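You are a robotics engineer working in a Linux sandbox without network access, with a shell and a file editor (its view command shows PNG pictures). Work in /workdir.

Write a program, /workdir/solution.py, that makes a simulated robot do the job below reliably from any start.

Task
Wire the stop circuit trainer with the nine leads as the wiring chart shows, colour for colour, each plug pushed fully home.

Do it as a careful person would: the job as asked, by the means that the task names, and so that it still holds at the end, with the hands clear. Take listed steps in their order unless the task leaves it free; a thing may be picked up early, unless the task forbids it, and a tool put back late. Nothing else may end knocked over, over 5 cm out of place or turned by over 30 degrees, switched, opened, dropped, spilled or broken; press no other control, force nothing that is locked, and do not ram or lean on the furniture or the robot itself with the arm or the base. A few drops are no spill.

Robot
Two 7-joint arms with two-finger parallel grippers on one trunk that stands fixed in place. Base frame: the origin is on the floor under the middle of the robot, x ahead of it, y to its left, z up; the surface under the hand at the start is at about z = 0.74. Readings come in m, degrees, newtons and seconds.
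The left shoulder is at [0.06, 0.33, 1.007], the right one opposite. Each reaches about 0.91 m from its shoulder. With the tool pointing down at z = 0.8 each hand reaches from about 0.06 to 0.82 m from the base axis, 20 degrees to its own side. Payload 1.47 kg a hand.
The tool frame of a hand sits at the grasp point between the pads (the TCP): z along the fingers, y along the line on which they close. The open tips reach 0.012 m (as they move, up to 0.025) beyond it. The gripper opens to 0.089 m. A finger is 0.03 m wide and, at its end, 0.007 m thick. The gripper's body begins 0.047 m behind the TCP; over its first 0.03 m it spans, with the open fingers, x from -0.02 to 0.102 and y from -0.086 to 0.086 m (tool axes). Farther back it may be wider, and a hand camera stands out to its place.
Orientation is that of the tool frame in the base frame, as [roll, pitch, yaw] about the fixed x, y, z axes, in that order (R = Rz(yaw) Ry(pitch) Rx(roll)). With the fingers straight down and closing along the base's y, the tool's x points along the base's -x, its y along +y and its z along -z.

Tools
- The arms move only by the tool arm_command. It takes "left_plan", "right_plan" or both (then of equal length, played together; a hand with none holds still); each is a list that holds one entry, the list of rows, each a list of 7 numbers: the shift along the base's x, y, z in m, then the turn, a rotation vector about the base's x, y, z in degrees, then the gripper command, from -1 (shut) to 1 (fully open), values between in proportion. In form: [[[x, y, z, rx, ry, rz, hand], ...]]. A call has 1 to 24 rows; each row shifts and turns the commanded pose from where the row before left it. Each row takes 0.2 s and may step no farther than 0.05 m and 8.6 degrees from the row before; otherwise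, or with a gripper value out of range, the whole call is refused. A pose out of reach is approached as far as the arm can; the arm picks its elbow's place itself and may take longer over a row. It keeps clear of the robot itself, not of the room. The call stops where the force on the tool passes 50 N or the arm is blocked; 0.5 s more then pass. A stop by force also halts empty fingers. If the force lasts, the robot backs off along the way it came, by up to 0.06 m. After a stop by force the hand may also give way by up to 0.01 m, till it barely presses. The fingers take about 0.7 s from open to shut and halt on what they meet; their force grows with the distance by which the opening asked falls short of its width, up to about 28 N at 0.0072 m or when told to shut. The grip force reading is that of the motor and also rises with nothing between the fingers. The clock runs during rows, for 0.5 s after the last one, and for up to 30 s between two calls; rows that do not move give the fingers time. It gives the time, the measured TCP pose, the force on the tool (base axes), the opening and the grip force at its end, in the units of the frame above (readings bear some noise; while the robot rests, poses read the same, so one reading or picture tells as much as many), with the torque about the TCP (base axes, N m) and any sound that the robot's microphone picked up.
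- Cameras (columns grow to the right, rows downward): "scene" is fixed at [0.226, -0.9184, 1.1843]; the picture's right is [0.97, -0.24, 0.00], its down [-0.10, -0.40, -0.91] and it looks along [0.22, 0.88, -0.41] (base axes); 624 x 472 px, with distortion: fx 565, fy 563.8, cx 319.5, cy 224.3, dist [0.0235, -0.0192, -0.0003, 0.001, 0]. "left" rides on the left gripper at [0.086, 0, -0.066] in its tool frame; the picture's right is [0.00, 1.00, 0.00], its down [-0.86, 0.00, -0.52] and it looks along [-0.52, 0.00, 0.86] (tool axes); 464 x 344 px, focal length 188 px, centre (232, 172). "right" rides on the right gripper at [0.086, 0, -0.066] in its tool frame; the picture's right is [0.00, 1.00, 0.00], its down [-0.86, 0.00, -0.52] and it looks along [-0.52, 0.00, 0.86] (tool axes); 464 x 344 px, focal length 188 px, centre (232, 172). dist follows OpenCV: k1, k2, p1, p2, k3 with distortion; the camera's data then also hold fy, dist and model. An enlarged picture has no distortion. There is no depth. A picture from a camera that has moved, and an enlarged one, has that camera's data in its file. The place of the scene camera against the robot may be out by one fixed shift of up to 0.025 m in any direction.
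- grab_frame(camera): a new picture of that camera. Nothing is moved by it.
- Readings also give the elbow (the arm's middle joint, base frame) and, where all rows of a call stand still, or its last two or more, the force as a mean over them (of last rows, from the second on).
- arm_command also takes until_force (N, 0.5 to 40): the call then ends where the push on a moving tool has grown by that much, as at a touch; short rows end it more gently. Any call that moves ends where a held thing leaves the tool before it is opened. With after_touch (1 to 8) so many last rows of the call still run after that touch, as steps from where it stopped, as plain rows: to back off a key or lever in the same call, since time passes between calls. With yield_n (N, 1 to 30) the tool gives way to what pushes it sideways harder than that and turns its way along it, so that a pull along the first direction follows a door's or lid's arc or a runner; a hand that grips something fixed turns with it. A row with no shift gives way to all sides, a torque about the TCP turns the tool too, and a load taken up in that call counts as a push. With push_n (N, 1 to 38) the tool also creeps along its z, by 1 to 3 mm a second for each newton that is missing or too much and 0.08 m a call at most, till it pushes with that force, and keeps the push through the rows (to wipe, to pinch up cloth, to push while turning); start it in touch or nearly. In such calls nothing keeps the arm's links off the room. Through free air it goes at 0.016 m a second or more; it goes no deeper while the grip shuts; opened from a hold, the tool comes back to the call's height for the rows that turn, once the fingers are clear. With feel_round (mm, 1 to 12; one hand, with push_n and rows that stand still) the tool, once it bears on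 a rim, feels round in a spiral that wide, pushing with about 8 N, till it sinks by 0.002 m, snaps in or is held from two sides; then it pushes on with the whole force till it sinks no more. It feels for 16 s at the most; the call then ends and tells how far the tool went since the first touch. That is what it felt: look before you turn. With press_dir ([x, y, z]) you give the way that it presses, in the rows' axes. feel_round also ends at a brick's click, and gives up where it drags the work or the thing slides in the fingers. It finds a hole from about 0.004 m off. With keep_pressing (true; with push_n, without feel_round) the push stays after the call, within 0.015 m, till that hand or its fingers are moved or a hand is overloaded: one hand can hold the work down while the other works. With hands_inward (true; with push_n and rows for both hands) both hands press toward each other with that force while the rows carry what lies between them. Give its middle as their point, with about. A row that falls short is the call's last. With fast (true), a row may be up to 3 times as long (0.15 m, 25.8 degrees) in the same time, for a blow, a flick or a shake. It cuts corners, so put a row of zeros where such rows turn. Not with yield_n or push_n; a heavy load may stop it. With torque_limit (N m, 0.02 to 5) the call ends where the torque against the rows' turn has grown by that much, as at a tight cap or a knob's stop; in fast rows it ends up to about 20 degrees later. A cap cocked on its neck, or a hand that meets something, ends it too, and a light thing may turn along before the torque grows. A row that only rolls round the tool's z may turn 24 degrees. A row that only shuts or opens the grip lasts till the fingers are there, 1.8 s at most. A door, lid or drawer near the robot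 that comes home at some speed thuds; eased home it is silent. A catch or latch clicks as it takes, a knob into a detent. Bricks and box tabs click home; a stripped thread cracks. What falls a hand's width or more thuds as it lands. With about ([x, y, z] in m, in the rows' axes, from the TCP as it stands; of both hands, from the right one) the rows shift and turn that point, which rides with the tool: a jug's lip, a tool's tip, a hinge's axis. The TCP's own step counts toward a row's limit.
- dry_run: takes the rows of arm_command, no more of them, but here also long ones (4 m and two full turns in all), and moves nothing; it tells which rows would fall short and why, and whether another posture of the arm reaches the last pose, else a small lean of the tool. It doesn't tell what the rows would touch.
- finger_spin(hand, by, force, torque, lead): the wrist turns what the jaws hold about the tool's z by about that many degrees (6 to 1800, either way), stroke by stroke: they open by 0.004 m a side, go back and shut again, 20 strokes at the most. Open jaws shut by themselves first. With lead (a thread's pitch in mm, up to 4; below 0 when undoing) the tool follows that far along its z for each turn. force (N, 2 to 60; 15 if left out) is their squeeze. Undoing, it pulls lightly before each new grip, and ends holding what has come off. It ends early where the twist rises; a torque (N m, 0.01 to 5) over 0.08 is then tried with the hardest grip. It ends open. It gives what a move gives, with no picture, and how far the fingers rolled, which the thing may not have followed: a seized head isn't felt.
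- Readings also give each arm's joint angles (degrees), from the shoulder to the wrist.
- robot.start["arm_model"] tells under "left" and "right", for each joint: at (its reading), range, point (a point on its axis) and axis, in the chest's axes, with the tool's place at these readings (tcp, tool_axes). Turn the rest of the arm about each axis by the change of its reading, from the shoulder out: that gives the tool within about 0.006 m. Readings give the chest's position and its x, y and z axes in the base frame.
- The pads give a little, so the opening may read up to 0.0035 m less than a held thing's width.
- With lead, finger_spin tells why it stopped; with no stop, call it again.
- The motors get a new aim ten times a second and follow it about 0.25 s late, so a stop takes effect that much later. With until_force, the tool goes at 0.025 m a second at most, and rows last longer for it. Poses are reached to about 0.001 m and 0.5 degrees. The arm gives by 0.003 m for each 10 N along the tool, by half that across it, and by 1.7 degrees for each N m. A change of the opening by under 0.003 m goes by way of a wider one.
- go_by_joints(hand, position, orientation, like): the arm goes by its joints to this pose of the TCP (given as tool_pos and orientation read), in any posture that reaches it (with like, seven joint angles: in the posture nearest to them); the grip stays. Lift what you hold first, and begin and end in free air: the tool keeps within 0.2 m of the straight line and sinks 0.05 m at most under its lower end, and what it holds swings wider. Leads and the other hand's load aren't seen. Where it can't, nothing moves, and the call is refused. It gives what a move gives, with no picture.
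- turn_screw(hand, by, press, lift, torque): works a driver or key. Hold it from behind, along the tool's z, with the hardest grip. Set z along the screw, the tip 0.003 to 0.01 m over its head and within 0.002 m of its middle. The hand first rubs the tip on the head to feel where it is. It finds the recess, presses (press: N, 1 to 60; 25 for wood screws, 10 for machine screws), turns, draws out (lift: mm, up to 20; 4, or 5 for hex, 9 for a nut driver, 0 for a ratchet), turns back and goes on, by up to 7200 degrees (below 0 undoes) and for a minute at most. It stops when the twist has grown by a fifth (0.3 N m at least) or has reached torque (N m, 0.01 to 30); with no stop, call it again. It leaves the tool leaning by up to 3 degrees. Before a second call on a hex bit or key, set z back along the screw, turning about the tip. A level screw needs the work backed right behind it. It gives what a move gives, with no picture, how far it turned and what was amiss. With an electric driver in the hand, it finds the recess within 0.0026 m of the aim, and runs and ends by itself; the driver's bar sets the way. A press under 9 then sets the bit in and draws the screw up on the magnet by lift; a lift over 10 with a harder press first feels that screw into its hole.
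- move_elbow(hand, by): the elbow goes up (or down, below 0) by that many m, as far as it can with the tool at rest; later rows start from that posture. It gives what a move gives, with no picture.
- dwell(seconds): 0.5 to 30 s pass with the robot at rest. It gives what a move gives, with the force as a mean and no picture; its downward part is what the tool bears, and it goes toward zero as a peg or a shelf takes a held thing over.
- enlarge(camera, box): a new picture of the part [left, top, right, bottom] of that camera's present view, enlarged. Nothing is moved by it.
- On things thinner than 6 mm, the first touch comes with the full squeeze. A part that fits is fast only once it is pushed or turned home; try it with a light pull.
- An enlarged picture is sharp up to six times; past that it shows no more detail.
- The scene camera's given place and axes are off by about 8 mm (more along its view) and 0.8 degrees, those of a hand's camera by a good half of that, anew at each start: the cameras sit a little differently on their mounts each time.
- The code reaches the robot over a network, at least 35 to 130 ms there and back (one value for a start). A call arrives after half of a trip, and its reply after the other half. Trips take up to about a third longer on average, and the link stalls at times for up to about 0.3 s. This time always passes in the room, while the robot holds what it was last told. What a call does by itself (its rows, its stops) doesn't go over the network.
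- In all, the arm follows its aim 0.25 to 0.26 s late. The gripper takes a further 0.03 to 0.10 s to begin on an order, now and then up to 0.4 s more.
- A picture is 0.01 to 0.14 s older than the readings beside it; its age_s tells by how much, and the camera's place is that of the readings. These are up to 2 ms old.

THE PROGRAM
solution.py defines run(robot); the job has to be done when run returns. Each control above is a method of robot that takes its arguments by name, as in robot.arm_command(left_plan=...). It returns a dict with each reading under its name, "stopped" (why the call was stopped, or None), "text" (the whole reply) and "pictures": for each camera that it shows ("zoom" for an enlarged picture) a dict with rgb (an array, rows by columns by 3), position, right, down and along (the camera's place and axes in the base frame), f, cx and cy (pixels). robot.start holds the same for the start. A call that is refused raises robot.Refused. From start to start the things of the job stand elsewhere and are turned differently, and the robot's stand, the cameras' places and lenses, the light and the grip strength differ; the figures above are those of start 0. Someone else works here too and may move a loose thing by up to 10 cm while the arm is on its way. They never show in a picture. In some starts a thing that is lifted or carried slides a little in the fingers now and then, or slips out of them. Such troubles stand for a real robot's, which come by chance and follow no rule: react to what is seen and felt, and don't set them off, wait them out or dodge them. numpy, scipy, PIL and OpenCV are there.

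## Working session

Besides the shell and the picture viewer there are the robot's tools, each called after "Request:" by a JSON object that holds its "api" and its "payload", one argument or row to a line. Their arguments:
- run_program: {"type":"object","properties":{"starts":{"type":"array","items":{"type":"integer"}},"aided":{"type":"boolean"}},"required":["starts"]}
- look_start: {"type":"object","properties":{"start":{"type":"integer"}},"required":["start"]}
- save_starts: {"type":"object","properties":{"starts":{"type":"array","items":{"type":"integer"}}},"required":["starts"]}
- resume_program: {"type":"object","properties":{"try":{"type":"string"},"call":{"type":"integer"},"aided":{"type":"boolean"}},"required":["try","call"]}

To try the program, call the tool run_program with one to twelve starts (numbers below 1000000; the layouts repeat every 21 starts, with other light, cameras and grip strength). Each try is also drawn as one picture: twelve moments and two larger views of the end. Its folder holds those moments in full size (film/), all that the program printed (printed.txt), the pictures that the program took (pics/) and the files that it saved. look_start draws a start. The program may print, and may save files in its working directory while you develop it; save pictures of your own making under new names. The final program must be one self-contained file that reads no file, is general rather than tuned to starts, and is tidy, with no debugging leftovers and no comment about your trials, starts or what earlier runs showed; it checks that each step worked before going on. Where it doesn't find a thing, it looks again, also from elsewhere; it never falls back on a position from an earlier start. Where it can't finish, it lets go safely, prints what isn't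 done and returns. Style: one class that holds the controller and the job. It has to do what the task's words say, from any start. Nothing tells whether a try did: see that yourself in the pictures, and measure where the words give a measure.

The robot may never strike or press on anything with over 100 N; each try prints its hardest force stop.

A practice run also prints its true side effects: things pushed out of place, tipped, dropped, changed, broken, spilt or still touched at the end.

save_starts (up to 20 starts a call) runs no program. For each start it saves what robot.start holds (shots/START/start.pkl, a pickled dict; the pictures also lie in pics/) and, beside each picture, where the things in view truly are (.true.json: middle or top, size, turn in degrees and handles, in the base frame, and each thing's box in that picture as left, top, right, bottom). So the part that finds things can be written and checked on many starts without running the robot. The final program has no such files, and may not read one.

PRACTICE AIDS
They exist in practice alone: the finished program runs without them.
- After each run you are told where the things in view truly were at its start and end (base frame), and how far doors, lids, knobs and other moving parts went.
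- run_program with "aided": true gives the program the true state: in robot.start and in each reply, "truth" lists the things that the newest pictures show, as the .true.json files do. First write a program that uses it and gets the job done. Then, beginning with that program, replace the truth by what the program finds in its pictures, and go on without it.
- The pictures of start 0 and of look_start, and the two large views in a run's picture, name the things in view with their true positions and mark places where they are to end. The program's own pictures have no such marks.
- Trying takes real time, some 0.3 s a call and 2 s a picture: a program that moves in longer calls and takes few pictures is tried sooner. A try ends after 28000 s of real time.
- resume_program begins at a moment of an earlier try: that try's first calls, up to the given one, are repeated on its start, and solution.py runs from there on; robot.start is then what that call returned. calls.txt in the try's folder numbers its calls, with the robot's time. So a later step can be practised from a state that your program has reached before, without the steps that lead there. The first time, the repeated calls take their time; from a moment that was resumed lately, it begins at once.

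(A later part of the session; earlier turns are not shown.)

```bash
cd /workdir; sed -n 271,514p dev/see.py
```

```text
            beside += self.support(views, colour, rear + (self.OUTLET - 3 * s[::3]) * axis + r[::3] * ways[:, None])
            outlet -= 0.2 * beside.mean(1)
            marks = []
            for view in views:
                side = self.unit(np.cross(axis, rear - view["eye"]))
                points = rear + np.linspace(0.035, 0.045, 6)[:, None, None] * axis + np.linspace(-0.0035, 0.0035, 11)[:, None] * side
                like, sure = self.evidence(view, colour, points)
                grey = np.log(self.read(view, view["grey"], points, 1.0))
                ridge = np.abs(grey - np.linspace(grey[:, 0], grey[:, -1], 11).T)[:, 2:-2].mean(1).clip(0, 0.25)
                metal = self.read(view, view["metal"], points)
                metal = 0.25 * (metal[:, 4:7].mean(1) - metal[:, [0, -1]].min(1)).clip(0, 1)
                marks += list(np.where(np.isnan(metal), ridge, (ridge + 2 * metal) / 3)[(sure & (like < 0.5) | (colour == 4) & sure).all(1)])
            pin = (sum(marks) + 0.2) / (len(marks) + 2)
            tip = rear + self.LENGTH * axis
            score = outlet.max() + 2.5 * pin - (tip[2] < self.floor(tip, -0.002) - 0.002 and axis[2] > -0.93)
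            near = np.exp((outlet - outlet.max()) / 0.04) * (ways @ ways[outlet.argmax()] > 0.7)
            options.append(Record(colour=colour, rear=rear, axis=axis, outlet=self.unit(near @ ways), score=score, stub=outlet.max(), pin=pin))
        worse, plug = sorted(options, key=lambda p: p.score)
        plug.margin, plug.centre = plug.score - worse.score, plug.rear + 0.015 * plug.axis
        return plug

    def showing(self, views, point):
        return [v for v in views if self.read(v, v["hidden"], point[None], 9.0)[0] < point[2] + 0.008]

    def find_plugs(self, scene, colours=range(5)):
        """Find the barrels among the carved cells and fit a plug to each."""
        k = np.arange(90) + 0.5
        axes = self.heading(k * 137.508) * np.sqrt(1 - (k / 90) ** 2)[:, None] + np.outer(k / 90, [0, 0, 1])
        axes = np.vstack([self.heading(np.arange(0, 180, 12.0)), axes[10:], [0, 0, 1]])
        first, second = self.across(axes)
        s, a, b = np.array([(s, a, b) for s in (-0.012, -0.006, 0, 0.006, 0.012)
                            for a, b in ((0.004, 0), (-0.004, 0), (0, 0.004), (0, -0.004))]).T[..., None]
        body = s * axes[:, None] + a * first[:, None] + b * second[:, None]
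        for colour in colours:
            points = scene.points[colour]
            points = points[points[:, 2] > self.floor(points) + 0.003]
            points = points[np.round((points - scene.low) / self.CELL).sum(1) % 2 == 0]

            def filled(p):
                hits, misses = self.poll(scene, colour, p)
                return np.where(hits >= 1 + 4 * misses, np.minimum(0.5 + 0.25 * hits, 1), 0.4 * (misses == 0))

            points = points[filled(points[:, None] + 0.0037 * np.vstack([np.eye(3), -np.eye(3)])).mean(1) > 0.8][:3000]
            if not len(points):
                continue
            fill = np.concatenate([filled(points[i:i + 200, None, None] + body).mean(2) for i in range(0, len(points), 200)])
            score, best = fill.max(1), fill.argmax(1)
            score = score + 0.02 * (np.abs(points[:, 2] - self.floor(points) - 0.006) < 0.002) * (best < 15)
            for _ in range(30):
                k = score.argmax()
                if score[k] < 0.78:
                    break
                views, axis = self.showing(scene.views, points[k]), axes[best[k]]
                rear, axis, quality, borne = self.fit_barrel(views, colour, points[k] - 0.015 * axis, axis)
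                score[np.linalg.norm(points - points[k], axis=1) < 0.0055] = 0
                centre = rear + 0.015 * axis
                rivals = [p for p in scene.plugs if p.colour == colour and self.apart(centre, p.rear, p.axis, self.BARREL) < 0.0102]
                if quality < 0.42 or borne < 18 or centre[2] < self.floor(centre, -0.003) + 0.002 or any(p.quality > quality for p in rivals):
                    continue
                plug = self.complete_plug(views, colour, rear, axis)
                plug.quality, plug.borne = quality, borne
                scene.plugs = [p for p in scene.plugs if not any(p is r for r in rivals)] + [plug]
                if quality > 0.6:
                    score[self.apart(points, plug.rear, plug.axis, self.BARREL) < 0.009] = 0
        return scene.plugs

    @staticmethod
    def apart(points, start, axis, length):
        """Distance of points from a straight piece."""
        offset = points - start
        return np.linalg.norm(offset - np.clip(offset @ axis, 0, length)[..., None] * axis, axis=-1)

    def mouths(self, plug):
        """Where a plug's cable may begin: the points, the ways, and a cost for each that differs from what was seen."""
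        angles = np.radians(np.arange(0, 360, 30))[:, None]
        ways = np.tile(np.cos(angles) * plug.outlet + np.sin(angles) * np.cross(plug.axis, plug.outlet), (2, 1))
        along = np.repeat([self.OUTLET, self.BARREL - self.OUTLET], 12)[:, None]
        return plug.rear + along * plug.axis + 0.012 * ways, ways, 2.5 * np.linalg.norm(ways - plug.outlet, axis=1) + 3 * (np.arange(24) > 11)

    def grow(self, scene, colour, points, ways, costs):
        """Follow a cable on from points; yields step by step the likeliest paths, their ways and their doubts."""
        tree, paths = cKDTree(np.vstack([scene.points[colour], [9, 9, 9]])), points[:, None]
        bends = np.radians([0] + [10] * 6 + [24] * 10)
        rolls = np.r_[0, np.arange(6) / 6, np.arange(10) / 10] * 2 * np.pi
        while True:
            first, second = self.across(ways)
            new = (np.cos(bends)[:, None] * ways[:, None] + np.sin(bends)[:, None] * (
                np.cos(rolls)[:, None] * first[:, None] + np.sin(rolls)[:, None] * second[:, None])).reshape(-1, 3)
            points = np.repeat(paths[:, -1], len(bends), 0) + self.STEP * new
            off = (tree.query(points, distance_upper_bound=0.005)[0].clip(0.0012, 0.005) - 0.0012) / 0.0038
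            hits, misses = self.poll(scene, colour, points)
            cost = off * np.where(misses > hits + 1, 2.0, 0.8)
            cost += 3 * (points[:, 2] < self.floor(points, -0.002) - 0.001) * (points[:, 0] > self.TABLE[0])
            cost += (costs[:, None] + 0.45 * (bends / bends[-1]) ** 2).ravel()
            if paths.shape[1] > 6:
                back = np.linalg.norm(points[::len(bends), None] - paths[:, :-4], axis=2).min(1)
                cost += 0.6 * np.repeat(back < 0.005, len(bends))
            order = np.argsort(cost)
            cells = np.c_[np.round(points[order] / 0.005), np.round(new[order] * 1.5)] @ 1000.0 ** np.arange(-3, 3)
            keep = order[np.sort(np.unique(cells, return_index=True)[1])[:200]]
            paths, ways, costs = np.concatenate([paths[keep // len(bends)], points[keep, None]], 1), new[keep], cost[keep]
            yield paths, ways, costs

    def strand(self, scene, plug, steps):
        """The cable from a plug on, for so many steps or as far as it is seen."""
        path = np.zeros((0, 3))
        for k, (paths, _, costs) in zip(range(steps), self.grow(scene, plug.colour, *self.mouths(plug))):
            if costs[0] > 8 + 0.25 * k:
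                break
            path = paths[0]
        return path

    def trace(self, scene, plug, ends):
        """Follow the cable from a plug; gives the doubt and the path to each of the other plugs, and last to nowhere."""
        found, ends = [(np.inf, None)] * (len(ends) + 1), [self.mouths(end) for end in ends]
        for k, (paths, ways, costs) in zip(range(1, 80), self.grow(scene, plug.colour, *self.mouths(plug))):
            length = k * self.STEP + 0.024
            for n, (mouths, outward, odd) in enumerate(ends if length > 0.35 else ()):
                miss = (np.linalg.norm(paths[:, -1:] - mouths, axis=2) / 0.007) ** 2 + 3 * (1 + ways @ outward.T) + odd
                doubt = costs + miss.min(1) + ((length - self.LEAD) / 0.012) ** 2
                if doubt.min() < found[n][0]:
                    found[n] = doubt.min(), paths[doubt.argmin()]
            if k == 73:
                found[-1] = costs[0] + 18, paths[0]
        return np.array([doubt for doubt, _ in found]), [path for _, path in found]

    def caught(self, scene, place):
        """The cable that runs under the plug in a socket: its colour, the side it passes on, and its two strands."""
        spokes, bends, best = np.arange(0, 360, 15), np.arange(-15, 46, 15), (0.0028, None)
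        starts = place + 0.004 * self.heading(spokes) + [0, 0, 0.002]
        ways = self.heading(spokes[:, None, None] + np.outer([1, -1], 90 + bends))
        probes = starts[:, None, None, None] + ways[..., None, :] * np.arange(0.008, 0.021, 0.003)[:, None]
        for colour, points in enumerate(scene.points):
            off = cKDTree(np.vstack([points, [9, 9, 9]]) * [1, 1, 0.6]).query(probes * [1, 1, 0.6])[0].clip(0, 0.005).mean(3) + 1e-5 * np.abs(bends)
            k = off.min(2).mean(1).argmin()
            if off[k].min(1).mean() < best[0]:
                best = off[k].min(1).mean(), (colour, k, ways[k, [0, 1], off[k].argmin(1)])
        self.note("caught", best)
        if best[1] is None:
            return None
        colour, k, ways = best[1]
        strands = [next(itertools.islice(self.grow(scene, colour, starts[k, None], way[None], np.zeros(1)), 15, None))[0][0] for way in ways]
        return colour, self.heading(spokes[k]), strands

    def settle(self, views, colour, path):
        """Fit a traced cable to the middle of what the views show of it, which tells its height well."""
        n = len(path)
        bend = np.kron(np.diff(np.eye(n), 2, 0), np.eye(3))
        for band in (0.0045, 0.004, 0.004):
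            way, spread = self.unit(np.gradient(path, axis=0)), np.linspace(-band, band, 13)
            blocks, pull = 0.3 * way[:, :, None] * way[:, None] + 0.004 * np.eye(3), np.zeros((n, 3))
            for view in views:
                side = self.unit(np.cross(way, path - view["eye"]))
                like, sure = self.evidence(view, colour, path[:, None] + side[:, None] * spread[:, None])
                offset, width = like @ spread / (like.sum(1) + 1e-6), like.sum(1) * band / 6
                good = sure.all(1) & (like[:, [0, -1]].max(1) < 0.4) & (width > 0.0015) & (width < 0.0055)
                weight = good / (1 + (offset / (0.4 * band)) ** 2)
                blocks += weight[:, None, None] * side[:, :, None] * side[:, None]
                pull += (weight * offset)[:, None] * side
            stiff = 0.25 * bend.T @ bend
            path = path + np.linalg.solve(linalg.block_diag(*blocks) + stiff, pull.ravel() - stiff @ path.ravel()).reshape(n, 3)
            path[:, 2] = np.maximum(path[:, 2], np.where(path[:, 0] > self.TABLE[0], self.floor(path, -0.002) + 0.0012, -1))
        return path

    def find_leads(self, scene, colour, count, fixed=()):
        """The likeliest leads of a colour; each has a path, and its plugs at its start and, if seen, at its end."""
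        plugs, links = sorted([p for p in scene.plugs if p.colour == colour], key=lambda p: -p.quality)[:2 * count + 2], {}
        plugs = [p for k, p in enumerate(plugs) if p.quality > 0.55 or all(np.linalg.norm(p.centre - q.centre) > 0.016 for q in plugs[:k])]
        for i, plug in enumerate([*fixed, *plugs]):
            others = [(j, p) for j, p in enumerate([*fixed, *plugs]) if j != i]
            for (j, end), doubt, path in zip(others + [(i, None)], *self.trace(scene, plug, [p for _, p in others])):
                ends, key = [plug, end] if end else [plug], frozenset((i, j))
                doubt += sum(30 * max(0, 0.7 - p.quality) for p in ends) + 12 * (not end) - 15 * (min(key) < len(fixed))
                if doubt < min(75, links[key].doubt if key in links else 75):
                    links[key] = Record(colour=colour, plugs=ends, doubt=doubt, path=path, key=key)
        options = [(75 * count, [])] + [(75 * (count - 1) + link.doubt, [link]) for link in links.values()]
        for a, b in itertools.combinations(links.values(), 2) if count > 1 else ():
            if not a.key & b.key:
                options.append((a.doubt + b.doubt + 0.9 * (cKDTree(a.path).query(b.path)[0] < 0.004).sum(), [a, b]))
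        least, leads = min(options, key=lambda option: option[0])
        for lead in leads:
            lead.path = self.settle(scene.views, colour, lead.path)
            lead.margin = min(cost for cost, others in options if not any(lead is other for other in others)) - least
        return leads

    def body(self, lead):
        """Points all along a lead, with its plugs, and how thick it is at each."""
        parts = [np.linspace(lead.path[:-1], lead.path[1:], 4, endpoint=False).swapaxes(0, 1).reshape(-1, 3)]
        for plug in lead.plugs:
            parts.append(plug.rear + self.OUTLET * plug.axis + np.outer(np.arange(0.006, 0.012, 0.00125), plug.outlet))
            parts.append(plug.rear + np.outer(np.arange(0.031, 0.046, 0.00125), plug.axis))
        barrels = [plug.rear + np.outer(np.arange(0.004, 0.027, 0.00125), plug.axis) for plug in lead.plugs]
        return np.vstack(parts + barrels), np.repeat([0.001, 0.004], [sum(map(len, parts)), sum(map(len, barrels))])

    def crossings(self, lower, upper):
        """Where two leads cross as seen from above: the place, and by how much the second is higher."""
        (a, ra), (b, rb) = self.body(lower), self.body(upper)
        gap = np.linalg.norm(a[:, None, :2] - b[:, :2], axis=2) - np.maximum(ra[:, None], rb)
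        runs, n = ndimage.label(gap < 0, np.ones((3, 3)))
        found = []
        for k in range(1, n + 1):
            i, j = np.nonzero(runs == k)
            found.append((a[i].mean(0), (b[j, 2] - a[i, 2]).mean(), rb[j].mean() > 0.002))
        return found

    def edges(self, eye, rear, axis):
        """Points and normals of what shows of a held plug: barrel's ends, pin, and the hole in its rear."""
        points, normals = (a[[5, 7, 13, 15, *range(16, 29)]] for a in self.contour(eye, rear, axis))
        side = self.unit(np.cross(axis, rear - eye))
        onward = self.unit(axis - (axis @ self.unit(rear + self.LENGTH * axis - eye)) * self.unit(rear + self.LENGTH * axis - eye))
        flanks = np.repeat([side, -side], 3, 0)
        pin = rear + np.tile([0.0405, 0.0425, 0.0445], 2)[:, None] * axis + 0.0019 * flanks
        ahead = self.unit(np.cross(np.cross(axis, onward), axis))
        tip = rear + self.LENGTH * axis + 0.001 * ahead + np.outer([-0.0003, 0.0003], side)
        spokes = self.heading(np.arange(0, 360, 45.0))[:, :2] @ [side, ahead]
        return np.vstack([points, pin, tip, rear + 0.002 * spokes]), np.vstack([normals, flanks, onward, onward, spokes])

    def gauge(self, views, rear, axis, anchor):
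        """Fit a held plug to the edges in its hand's pictures, in tool axes; gives its pose and how clear that is.

        The anchor (s, normal, level) is a plane that the point s of its axis is known to lie in."""
        hand, (s, normal, level) = views[0]["hand"], anchor
        eye, axes = self.eye[hand], Rotation.from_rotvec(self.mount[hand][3:6]).as_matrix() @ self.EYE_AXES
        images = [np.log(cv2.GaussianBlur(v["rgb"].astype(np.float32), (0, 0), 0.7) + 10) for v in views]
        sideways, sight = np.array([0.0, 1.0, 0.0]), rear + s * axis - eye
        slide, hinge = self.unit(np.cross(normal, sideways)), eye + sight * (level - eye @ normal) / (sight @ normal)
        for reach, *ranges in ((0.0007, (0.012, 49), (25, 51), (0, 1), (0, 1)), (0.0006, (0.0012, 7), (2.4, 7), (0.002, 9), (3, 7)),
                               (0.0004, (0.0005, 7), (1, 7), (0.0005, 7), (1, 7))):
            along, pitch, aside, skew = np.array(np.meshgrid(*(np.linspace(-r, r, n) for r, n in ranges))).reshape(4, -1, 1)
            turns = Rotation.from_rotvec(pitch * sideways + skew * np.cross(sideways, axis), degrees=True)
            hinges = hinge + along * slide + aside * sideways
            points, normals = self.edges(eye, hinge - s * axis, axis)
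            probes = points - hinge + np.array([-reach, reach])[:, None, None] * normals
            seen = ((turns.as_matrix() @ probes.reshape(-1, 3).T).swapaxes(1, 2) + (hinges - eye)[:, None]) @ axes.T
            score = 0
            for view, image in zip(views, images):
                pixels = (view["f"] * seen[..., :2] / seen[..., 2:] + (view["cx"] - 0.5, view["cy"] - 0.5)).astype(np.float32)
                inside, outside = np.split(cv2.remap(image, pixels, None, cv2.INTER_LINEAR, borderMode=cv2.BORDER_REPLICATE), 2, 1)
                steps = np.abs(outside - inside).max(2)
                steps[:, -8:] = (outside - inside)[:, -8:].max(2).clip(0)
                score = score + (steps / (steps + 0.2)).mean(1) / len(views)
            weight = np.exp((score - score.max()) / 0.002)
            hinge, axis = weight @ hinges / weight.sum(), self.unit(weight @ turns.apply(axis))
        return hinge - s * axis, axis, score.max()
```

```bash
cd /workdir; sed -n 1,340p dev/job.py
```

```text
from see import *


class Job(See):
    WIRING = (("green", "D", "H"), ("green", "C", "G"), ("yellow", "B", "F"), ("yellow", "A", "E"),
              ("black", "P", "OUT"), ("blue", "R", "N"), ("blue", "M", "V-"), ("red", "J", "V+"), ("red", "K", "IN"))
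    UP = np.array([0.0, 0.0, 1.0])
    ZONES = (-0.33, -0.03, 0.27)
    HOVER, HOME = 0.16, 0.0008
    TILT, PIVOT, LAST = 52, 0.005, 81
    PATIENCE, TIME = 20, 11000

    def start(self):
        self.seated, self.failures, self.bad_spots, self.bystanders, self.outlets, self.snags = {}, [], [], [], [], []
        self.spot, self.stalls, self.vain_surveys, self.last_scene = np.zeros(3), 0, 0, None
        self.random = np.random.default_rng(0)

    # ------------------------------------------------------------ looking round

    def survey(self):
        """A coarse model of the whole bench, with the leads that aren't wired yet and which lies on which."""
        views, shift = [], self.random.uniform(-0.04, 0.04, 3) * [1, 1, 0] * (self.stalls > 1)
        shift[0] += (0, 0.11, 0, -0.04)[self.vain_surveys % 4] * (self.stalls > 0)
        for y in sorted(self.ZONES, reverse=self.working == "left"):
            views += self.inspect(shift + [0.055, y, 0], 0.58, self.working)
        colours = [self.colour_of(a) for _, a, b in self.WIRING if a not in self.seated or b not in self.seated]
        scene = self.model_of(views, set(colours), -np.ones(3), np.ones(3))
        wired = [p for name, p in self.seated.items() if self.mate_of(name) in self.seated and p.colour in colours]
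        for plug, path in [(plug, self.strand(scene, plug, 37)) for plug in wired]:
            self.disown(scene, plug.colour, np.vstack([np.linspace(plug.rear, self.sockets[plug.socket], 7), path]))
        scene.leads = [lead for c in set(colours) for lead in self.find_leads(scene, c, colours.count(c), [p for p in self.tethers() if p.colour == c])]
        for lead in scene.leads:
            lead.under = [(other, self.weight_on(lead, other)) for other in scene.leads if other is not lead]
        self.vain_surveys = 0 if any(len(lead.plugs) == 2 for lead in scene.leads) else self.vain_surveys + 1
        self.show(scene)
        return scene

    @staticmethod
    def disown(scene, colour, path):
        """Mark a wired cable in a model as a mere obstacle, so that it isn't taken for a loose one."""
        tree = cKDTree(path)
        scene.points[colour] = scene.points[colour][tree.query(scene.points[colour])[0] > 0.006]
        scene.colours[(scene.colours == colour) & (tree.query(scene.all)[0] < 0.006)] = -1

    def overview(self):
        """The model left from the step before if that still holds, else a new one."""
        scene, self.last_scene = self.last_scene or self.survey(), None
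        return scene

    def close_up(self, hand, colours, point, span=0.2):
        """A fine model of what lies round a point."""
        scene = self.model_of(self.inspect(point, span, hand), colours, point - 0.42 * span, point + 0.42 * span)
        self.show(scene)
        return scene

    def model_of(self, views, colours, low, high):
        scene = self.carve(views, low, high)
        places = np.array([[9, 9, 9], *(self.sockets[n] + 0.015 * self.UP for n in self.seated)])
        scene.plugs = [p for p in self.find_plugs(scene, colours) if np.linalg.norm(places - p.centre, axis=1).min() > 0.014]
        scene.all = np.vstack(scene.points)
        scene.colours = np.concatenate([np.full(len(p), k) for k, p in enumerate(scene.points)])
        return scene

    def weight_on(self, lower, upper):
        """From 0 to 1 and a little more, how surely one lead would take another along when lifted."""
        shares = [np.clip(0.5 + higher / 0.005, 0, 1) * (0.4 if barrel else 1) for _, higher, barrel in self.crossings(lower, upper)]
        return 0.8 * max(shares, default=0) + 0.2 * min(sum(shares), 2.5)

    @staticmethod
    def burial(lead):
        return sum(weight for _, weight in lead.under)

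    def forget(self, scene, lead):
        """Take a lead that has been moved out of a model."""
        keep = (scene.colours != lead.colour) | (cKDTree(self.body(lead)[0][:, :2]).query(scene.all[:, :2])[0] > 0.01)
        scene.all, scene.colours = scene.all[keep], scene.colours[keep]
        scene.plugs = [p for p in scene.plugs if not any(p is q for q in lead.plugs)]
        scene.leads = [other for other in scene.leads if other is not lead]
        for other in scene.leads:
            other.under = [pair for pair in other.under if pair[0] is not lead]

    # ------------------------------------------------------------ grips

    def solid(self, points, margin=0.0):
        """Height of what is fixed under points, with the plugs that are in their sockets."""
        height = self.floor(points, margin)
        for plug in self.seated.values():
            offset = (points - plug.rear) * [1, 1, 0]
            height = np.maximum(height, (self.FACE + 0.013) * (self.apart(offset, 0, plug.outlet, 0.021) < 0.004 + margin))
            height = np.maximum(height, (self.FACE + self.BARREL + 0.003) * (np.linalg.norm(offset, axis=-1) < 0.007 + margin))
        return height

    def lowest_tips(self, pose, opening, margin=0.0015):
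        """How low the finger tips can come at this pose without touching what is fixed."""
        u, v = np.mgrid[-0.015:0.0151:0.005, -1:1.01:0.125].reshape(2, -1)
        shapes = [(np.c_[u, v * (opening / 2 + thick)], rise) for thick, rise in ((0.007, 0), (0.01, 0.004), (0.013, 0.008), (0.045, 0.036))]
        shapes.append((np.mgrid[-0.02:0.103:0.01, -0.086:0.087:0.01].reshape(2, -1).T, 0.069))
        points, rises = np.vstack([p for p, _ in shapes]), np.concatenate([np.full(len(p), rise) for p, rise in shapes])
        return (self.solid(pose[:3] + points @ self.axes(pose)[:, :2].T, margin) - rises).max()

    def crowding(self, points, pose, opening, between):
        """About how many millimetres of cable are in the fingers' way; between weighs what lies between them."""
        u, v, h = ((points - pose[:3]) @ self.axes(pose) * [1, 1, -1] + [0, 0, self.TIPS]).T
        v = np.abs(v) - opening / 2
        weight = np.select([(v < -0.001) & (h > 0), (v < 0.0075) & (h > 0), (v < 0.0135) & (h > 1.3 * (v - 0.007)) & (h > 0),
                            (v < 0.03) & (h > 0.036)], [between, 1, 0.4, 0.05])
        weight = weight * np.clip((0.017 - np.abs(u)) / 0.003, 0, 1) * np.where(h > 0.02, 0.4, 1)
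        return weight.sum() / 5

    def mistrust(self, point):
        """A cost for taking hold where that has failed lately."""
        return 7 * sum(np.linalg.norm(point - p) < 0.015 for p in self.failures[-12:])

    def plug_grips(self, scene, plug):
        """Ways to take a plug by its rear with the fingers pointing down."""
        near = np.linalg.norm((scene.all - plug.rear)[:, :2], axis=1) < 0.05
        points, own = scene.all[near], scene.colours[near] == plug.colour
        raised = points - np.outer(np.clip(points[:, 2] - plug.centre[2], -0.006, 0.012), self.UP) * 0.7
        outlet = plug.rear + self.OUTLET * plug.axis
        itself = (self.apart(raised, plug.rear, plug.axis, self.BARREL) < np.where(own, 0.0092, 0.0075)) | \
            own & (self.apart(raised, outlet, plug.outlet, 0.016) < 0.0055)
        points, grips = points[~itself], []
        if plug.axis[2] < -0.94:
            ways = [(plug.rear + 0.006 * plug.axis, self.bearing(plug.outlet) + turn, 0.018, plug.rear[2] - 0.013, 0.005, cost)
                    for turn, cost in ((90, 0), (-90, 0), (60, 1), (120, 1), (-60, 1), (-120, 1), (180, 4), (0, 4))]
        elif plug.axis[2] < 0.3:
            level, side = self.unit(plug.axis * [1, 1, 0]), self.across(plug.axis)[0]
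            steep = np.clip(-plug.axis[2] / 0.7, 0, 1)
            middle = plug.rear + 0.0075 * plug.axis
            ways = [(middle - 0.0075 * self.heading(self.bearing(level) + skew) + shift * side, self.bearing(-level) + skew, opening,
                     middle[2] - 0.003 - 0.002 * steep, 0.001, cost + 10 * max(0, plug.axis[2]))
                    for opening, shift, skew, cost in ((0.019, 0, 0, 0), (0.016, 0, 0, 1.5), (0.016, 0.001, 0, 2.3), (0.016, -0.001, 0, 2.3),
                                                       (0.021, 0, 13, 4), (0.021, 0, -13, 4))]
        else:
            ways = []
        for point, yaw, opening, wanted, spare, cost in ways:
            pose = np.r_[point[:2], 0, yaw, 0, 0]
            tips = max(wanted, self.lowest_tips(pose, opening) + 0.0003)
            pose[2] = tips + self.TIPS
            if tips < wanted + spare:
                cost += self.crowding(points, pose, opening, 0.7) + self.mistrust(plug.centre) + 10 * max(0, 0.2 - plug.margin)
                grips.append(Record(pose=pose, opening=opening, plug=plug, colour=plug.colour, point=plug.centre, cost=cost))
        return grips

    def cable_grips(self, scene, colour, marks):
        """Ways to take a cable at marks: a point, the way on from its plug, and the length back to that plug."""
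        grips = []
        for mark, way, slack in marks:
            near = np.linalg.norm((scene.all - mark)[:, :2], axis=1) < 0.04
            points, own = scene.all[near], scene.colours[near] == colour
            piece = points[own & (np.linalg.norm((points - mark) * [1, 1, 0.7], axis=1) < 0.006)]
            if len(piece) < 4 or abs(way[2]) > 0.7:
                continue
            point = piece.mean(0)
            point -= (point - mark) @ way * way
            offset = points - point - np.outer((points - point) @ way, way)
            itself = own & (np.linalg.norm(offset * [1, 1, 0.5], axis=1) < 0.0045)
            for opening in (0.016, 0.011):
                pose = np.r_[point[:2], 0, self.bearing(way), 0, 0]
                lowest = self.lowest_tips(pose, opening) + 0.0004
                tips = max(point[2] - 0.006, lowest)
                pose[2] = tips + self.TIPS
                if tips < point[2] - 0.0025 or tips < self.floor(point) + 0.0005:
                    cost = self.crowding(points[~itself], pose, opening, np.where(own[~itself], 0.4, 1)) + self.mistrust(point)
                    cost += 300 * (0.016 - opening) + 1.5 * (tips == lowest) + 3 * abs(way[2]) + 45 * abs(slack - 0.04)
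                    grips += [Record(pose=pose + [0, 0, 0, turn, 0, 0], opening=opening, plug=None, colour=colour, point=point,
                                     mark=(mark, way, slack), turn=turn, cost=cost) for turn in (0, 180)]
        return grips

    def marks_on(self, lead):
        """Marks along a lead's cable, each with the way on from its nearer plug and the length back to that."""
        marks = []
        for k in range(3, len(lead.path) - 3, 2):
            way, length = self.unit(lead.path[k + 2] - lead.path[k - 2]), 0.012 + 0.005 * k
            marks.append((lead.path[k], way, length) if length < self.LEAD / 2 else (lead.path[k], -way, self.LEAD - length))
        return marks

    def marks_from(self, strand, first, length):
        """Marks along a strand that begins at that length from its plug."""
        return [(strand[k], self.unit(strand[k + 1] - strand[k - 1]), length + k * self.STEP) for k in range(first, len(strand) - 1)]

    def loose_marks(self, scene, colour, known):
        """Marks on stretches of cable of the colour that lie apart from the known paths and from the wired ones."""
        points, marks = scene.points[colour], []
        if self.stalls < 8 and any(p.colour == colour for p in self.seated.values()):
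            points = points[(self.floor(points, 0.04) < self.FACE) & (points[:, 2] < self.FACE)]
        if len(points):
            tree = cKDTree(points)
            _, first = np.unique(np.round(points / 0.02), axis=0, return_index=True)
            for point in points[first][cKDTree(np.vstack([[9, 9, 9], *known])).query(points[first])[0] > 0.02]:
                piece = points[tree.query_ball_point(point, 0.018)]
                if len(piece) > 25:
                    sizes, ways = np.linalg.eigh(np.cov(piece.T))
                    marks += [(piece.mean(0), ways[:, 2], 0.19)] * bool(sizes[2] > 8 * sizes[1])
        return marks

    def best_grip(self, grips, socket):
        """The best of the grips with the hand for it; a plug's hand has to reach the socket too."""
        grips, found = sorted(grips, key=lambda g: g.cost)[:24], []
        for hand in self.HANDS if grips else ():
            strain = self.plan(hand, np.array([[np.r_[g.pose[:2], self.HOVER, g.pose[3:]], g.pose] for g in grips]), False)[1]
            for grip, s in zip(grips, strain):
                there = self.service[hand, socket]
                if s < 0.9 and (there < 0.9 or not grip.plug):
                    far = max(0, np.linalg.norm((self.sockets[socket] - self.arms[hand]["point"][0])[:2]) - 0.5)
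                    cost = grip.cost + 3 * s + 2 * min(there, 1.5) + 3 * (there >= 0.9) + min(15 * far, 2) + 0.5 * (hand != self.working)
                    found.append(Record(**{**vars(grip), "cost": cost}, hand=hand, socket=socket))
        return min(found, key=lambda g: g.cost, default=None)

    def rate_hands(self):
        """How awkward each socket is for each hand."""
        self.service = {
            (hand, name): self.postures(hand, np.array([np.r_[place[:2], z, yaw, 0, 0] for yaw in (90, -90) for z in (0.09, 0.2)]), False)[1].max()
            for hand in self.HANDS for name, place in self.sockets.items()}

    def refine(self, guess, within=0.014, or_cable=False):
        """Look closely at what a grip is to take; gives the best grip there, or None."""
        scene = self.close_up(guess.hand, [guess.colour], guess.point)
        if not guess.plug:
            marks = [m for m in guess.marks if np.linalg.norm(m[0] - guess.point) < 0.045]
            return self.best_grip(self.cable_grips(scene, guess.colour, marks), guess.socket)
        plugs = [p for p in scene.plugs if np.linalg.norm(p.centre - guess.point) < within and p.quality > 0.55]
        if not plugs:
            return None
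        plug = max(plugs, key=lambda p: p.quality)
        grips = [self.best_grip(self.plug_grips(scene, plug), guess.socket)]
        if or_cable:
            marks = self.marks_from(self.strand(scene, plug, 14), 3, 0.012)
            grips.append(self.best_grip(self.cable_grips(scene, guess.colour, marks), guess.socket))
        self.note("refined", *map(self.told, grips))
        return min(filter(None, grips), key=lambda g: g.cost + 11 * (not g.plug), default=None)

    def descend(self, hand, grip):
        """Bring the open fingers down round the thing; false if something stops them."""
        lifted = lambda z: grip.pose + np.r_[z * self.UP, 0, 0, 0]
        self.engage(hand)
        (q,), (strain,) = self.plan(hand, np.array([[lifted(self.HOVER - grip.pose[2]), grip.pose]]))
        if strain >= 1 or not self.reach(hand, lifted(self.HOVER - grip.pose[2]), q):
            self.note("unreachable", strain)
            return False
        self.move(hand, opening=grip.opening)
        if self.move(hand, lifted(0.045), step=0.03, rest=1) and self.move(hand, lifted(0.003), step=0.004, until_force=3):
            for share in (0.8, 0.7):
                miss = grip.pose[:3] - self.pose(hand)[:3]
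                if np.abs(miss).max() > 0.0005 and not self.reading["stopped"]:
                    self.move(hand, self.aimed(hand) + np.r_[miss * (share, share, 1), 0, 0, 0], step=0.0015, until_force=3)
        self.note("descended", self.pose(hand) - grip.pose, self.force(hand), bool(self.reading["stopped"]))
        return self.pose(hand)[2] - grip.pose[2] < (0.0012 if grip.plug else 0.003)

    def take(self, hand, grip):
        """Take hold of a plug or a cable and lift it a little; gives how it is held, or None."""
        plug, held = grip.plug, Record(colour=grip.colour, widths=(0.0105, 0.0135) if grip.plug else (0.0012, 0.0048))
        pull = 25 if plug and plug.axis[2] < -0.94 else 8
        if self.descend(hand, grip):
            self.move(hand, opening=0.0)
            self.note("closed", self.width(hand))
            if plug:
                pose = self.pose(hand)
                held.rear, held.outlet = (plug.rear - pose[:3]) @ self.axes(pose) * [1, 0, 1], plug.outlet @ self.axes(pose)
                held.axis = self.unit(plug.axis @ self.axes(pose) * [1, 0, 1])
                held.anchor = self.PIVOT, self.UP, (held.rear + self.PIVOT * held.axis)[2]
            pops = self.pops
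            lifted = self.holding(hand, held) and self.rise(hand, 0.03, step=0.005, until_force=pull) and self.holding(hand, held)
            self.pops = pops
            if lifted:
                return held
            self.note("not taken", self.width(hand), self.force(hand), self.reading["stopped"])
        self.let_go(hand, max(grip.opening, self.width(hand) + 0.005))
        return None

    def let_go(self, hand, opening=0.024):
        """Open the fingers and draw them up."""
        self.move(hand, opening=opening)
        self.rise(hand, 0.035, step=0.01)
        self.rise(hand, max(0.001, self.HOVER - self.pose(hand)[2]), step=0.03, opening=self.SPAN)

    def holding(self, hand, held):
        return held.widths[0] < self.width(hand) < held.widths[1]

    # ------------------------------------------------------------ turning a plug upright

    def stations(self, scene, near):
        """Places on the panel's walls where a pin can bear, the best first."""
        x0, x1, y0, y1, _ = self.PANEL
        places = [((x, y, 0), yaw) for y in np.arange(y0 + 0.02, y1 - 0.01, 0.02) for x, yaw in ((x1, 0), (x0, 180))]
        places += [((x, y, 0), yaw) for x in np.arange(x0 + 0.02, x1 - 0.01, 0.02) for y, yaw in ((y1, 90), (y0, -90))]
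        points, found = scene.all[scene.all[:, 2] > 0.012], []
        for place, yaw in places:
            out = self.heading(yaw)
            u, v, z = ((points - place) @ np.array([out, np.cross(self.UP, out), self.UP]).T).T
            swept = (np.abs(v) < 0.022) & (u < 0.065) & (z > 0.012 + 0.45 * u.clip(0) - 1.2 * u.clip(None, 0)) | \
                (np.abs(v) < 0.09) & (u > -0.14) & (u < 0.1) & (z > 0.085)
            far = max(np.linalg.norm((place + 0.03 * out - p)[:2]) for p in near)
            seen = len(self.showing(scene.views, place + 0.01 * out + 0.02 * self.UP))
            cost = swept.sum() / 15 + 10 * far + 150 * max(0, far - 0.26) + 2 * max(0, 3 - seen) + (1, 0, 3)[abs(yaw) // 90]
            cost += 3 * (self.floor(place - 0.03 * out, 0.02) > 0.045)
            found.append(Record(place=np.array(place), yaw=yaw, cost=cost))
        return sorted(found, key=lambda s: s.cost)

    def pivot_path(self, held, station):
        """Poses that bear the pin on a wall and swing the hand over it till the plug hangs along the fingers."""
        pitch, out = np.degrees(np.arctan2(held.axis[2], -held.axis[0])), self.heading(station.yaw)
        first, poses = np.clip(self.TILT - pitch, 0, 55), []
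        for turned in np.linspace(pitch, self.LAST, 10):
            slope = np.radians(min(first + turned, 84 + turned / 15))
            pose = np.r_[0, 0, 0, station.yaw, np.degrees(slope) - turned, 0]
            tip = station.place + 0.0019 * out + (0.02 + 0.004 * turned / 90) * self.UP
            lever = (self.LENGTH - self.PIVOT) * (np.cos(slope) * out + np.sin(slope) * self.UP)
            pose[:3] = tip + lever - self.axes(pose) @ (held.rear + self.PIVOT * held.axis)
            poses.append(pose)
        clear = poses[0] + np.r_[0.007 * out, 0, 0, 0]
        return np.array([np.r_[clear[:2], self.HOVER, clear[3:]], clear] + poses)

    def upright(self, held):
        return -0.38 < held.axis[0] < 0.3 and held.axis[2] > 0.9

    @staticmethod
    def swing(held, axis):
        """Note that the held plug has turned between the pads."""
        angle = np.arctan2(axis[0], axis[2]) - np.arctan2(held.axis[0], held.axis[2])
        held.axis, held.outlet = axis, Rotation.from_rotvec([0, angle, 0]).apply(held.outlet)

    def pivot(self, hand, held, station):
        """Turn the held plug in the fingers; the hand is over the station."""
        path = self.pivot_path(held, station)
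        self.move(hand, path[1] + np.r_[0.03 * self.UP, 0, 0, 0], step=0.03)
        done = self.move(hand, path[1], step=0.005, until_force=4) and self.move(hand, path[2:], step=0.004, until_force=14)
        pose = self.pose(hand)
        self.note("pivoted", done, self.force(hand), self.width(hand))
        if done:
            out, turn = self.heading(station.yaw), self.axes(pose)
            held.anchor = 0.044, out @ turn, out @ (station.place - pose[:3]) + 0.0019
            axis = self.heading(180 - self.LAST)[[0, 2, 1]]
            held.rear = held.rear + self.PIVOT * (held.axis - axis)
            self.swing(held, axis)
        self.move(hand, self.aimed(hand) + np.r_[0.003 * self.heading(station.yaw) + 0.03 * self.UP, 0, 0, 0], step=0.015)
        self.rise(hand, self.HOVER - self.pose(hand)[2], step=0.025)
        return done and self.holding(hand, held)

    # ------------------------------------------------------------ plugging in
```

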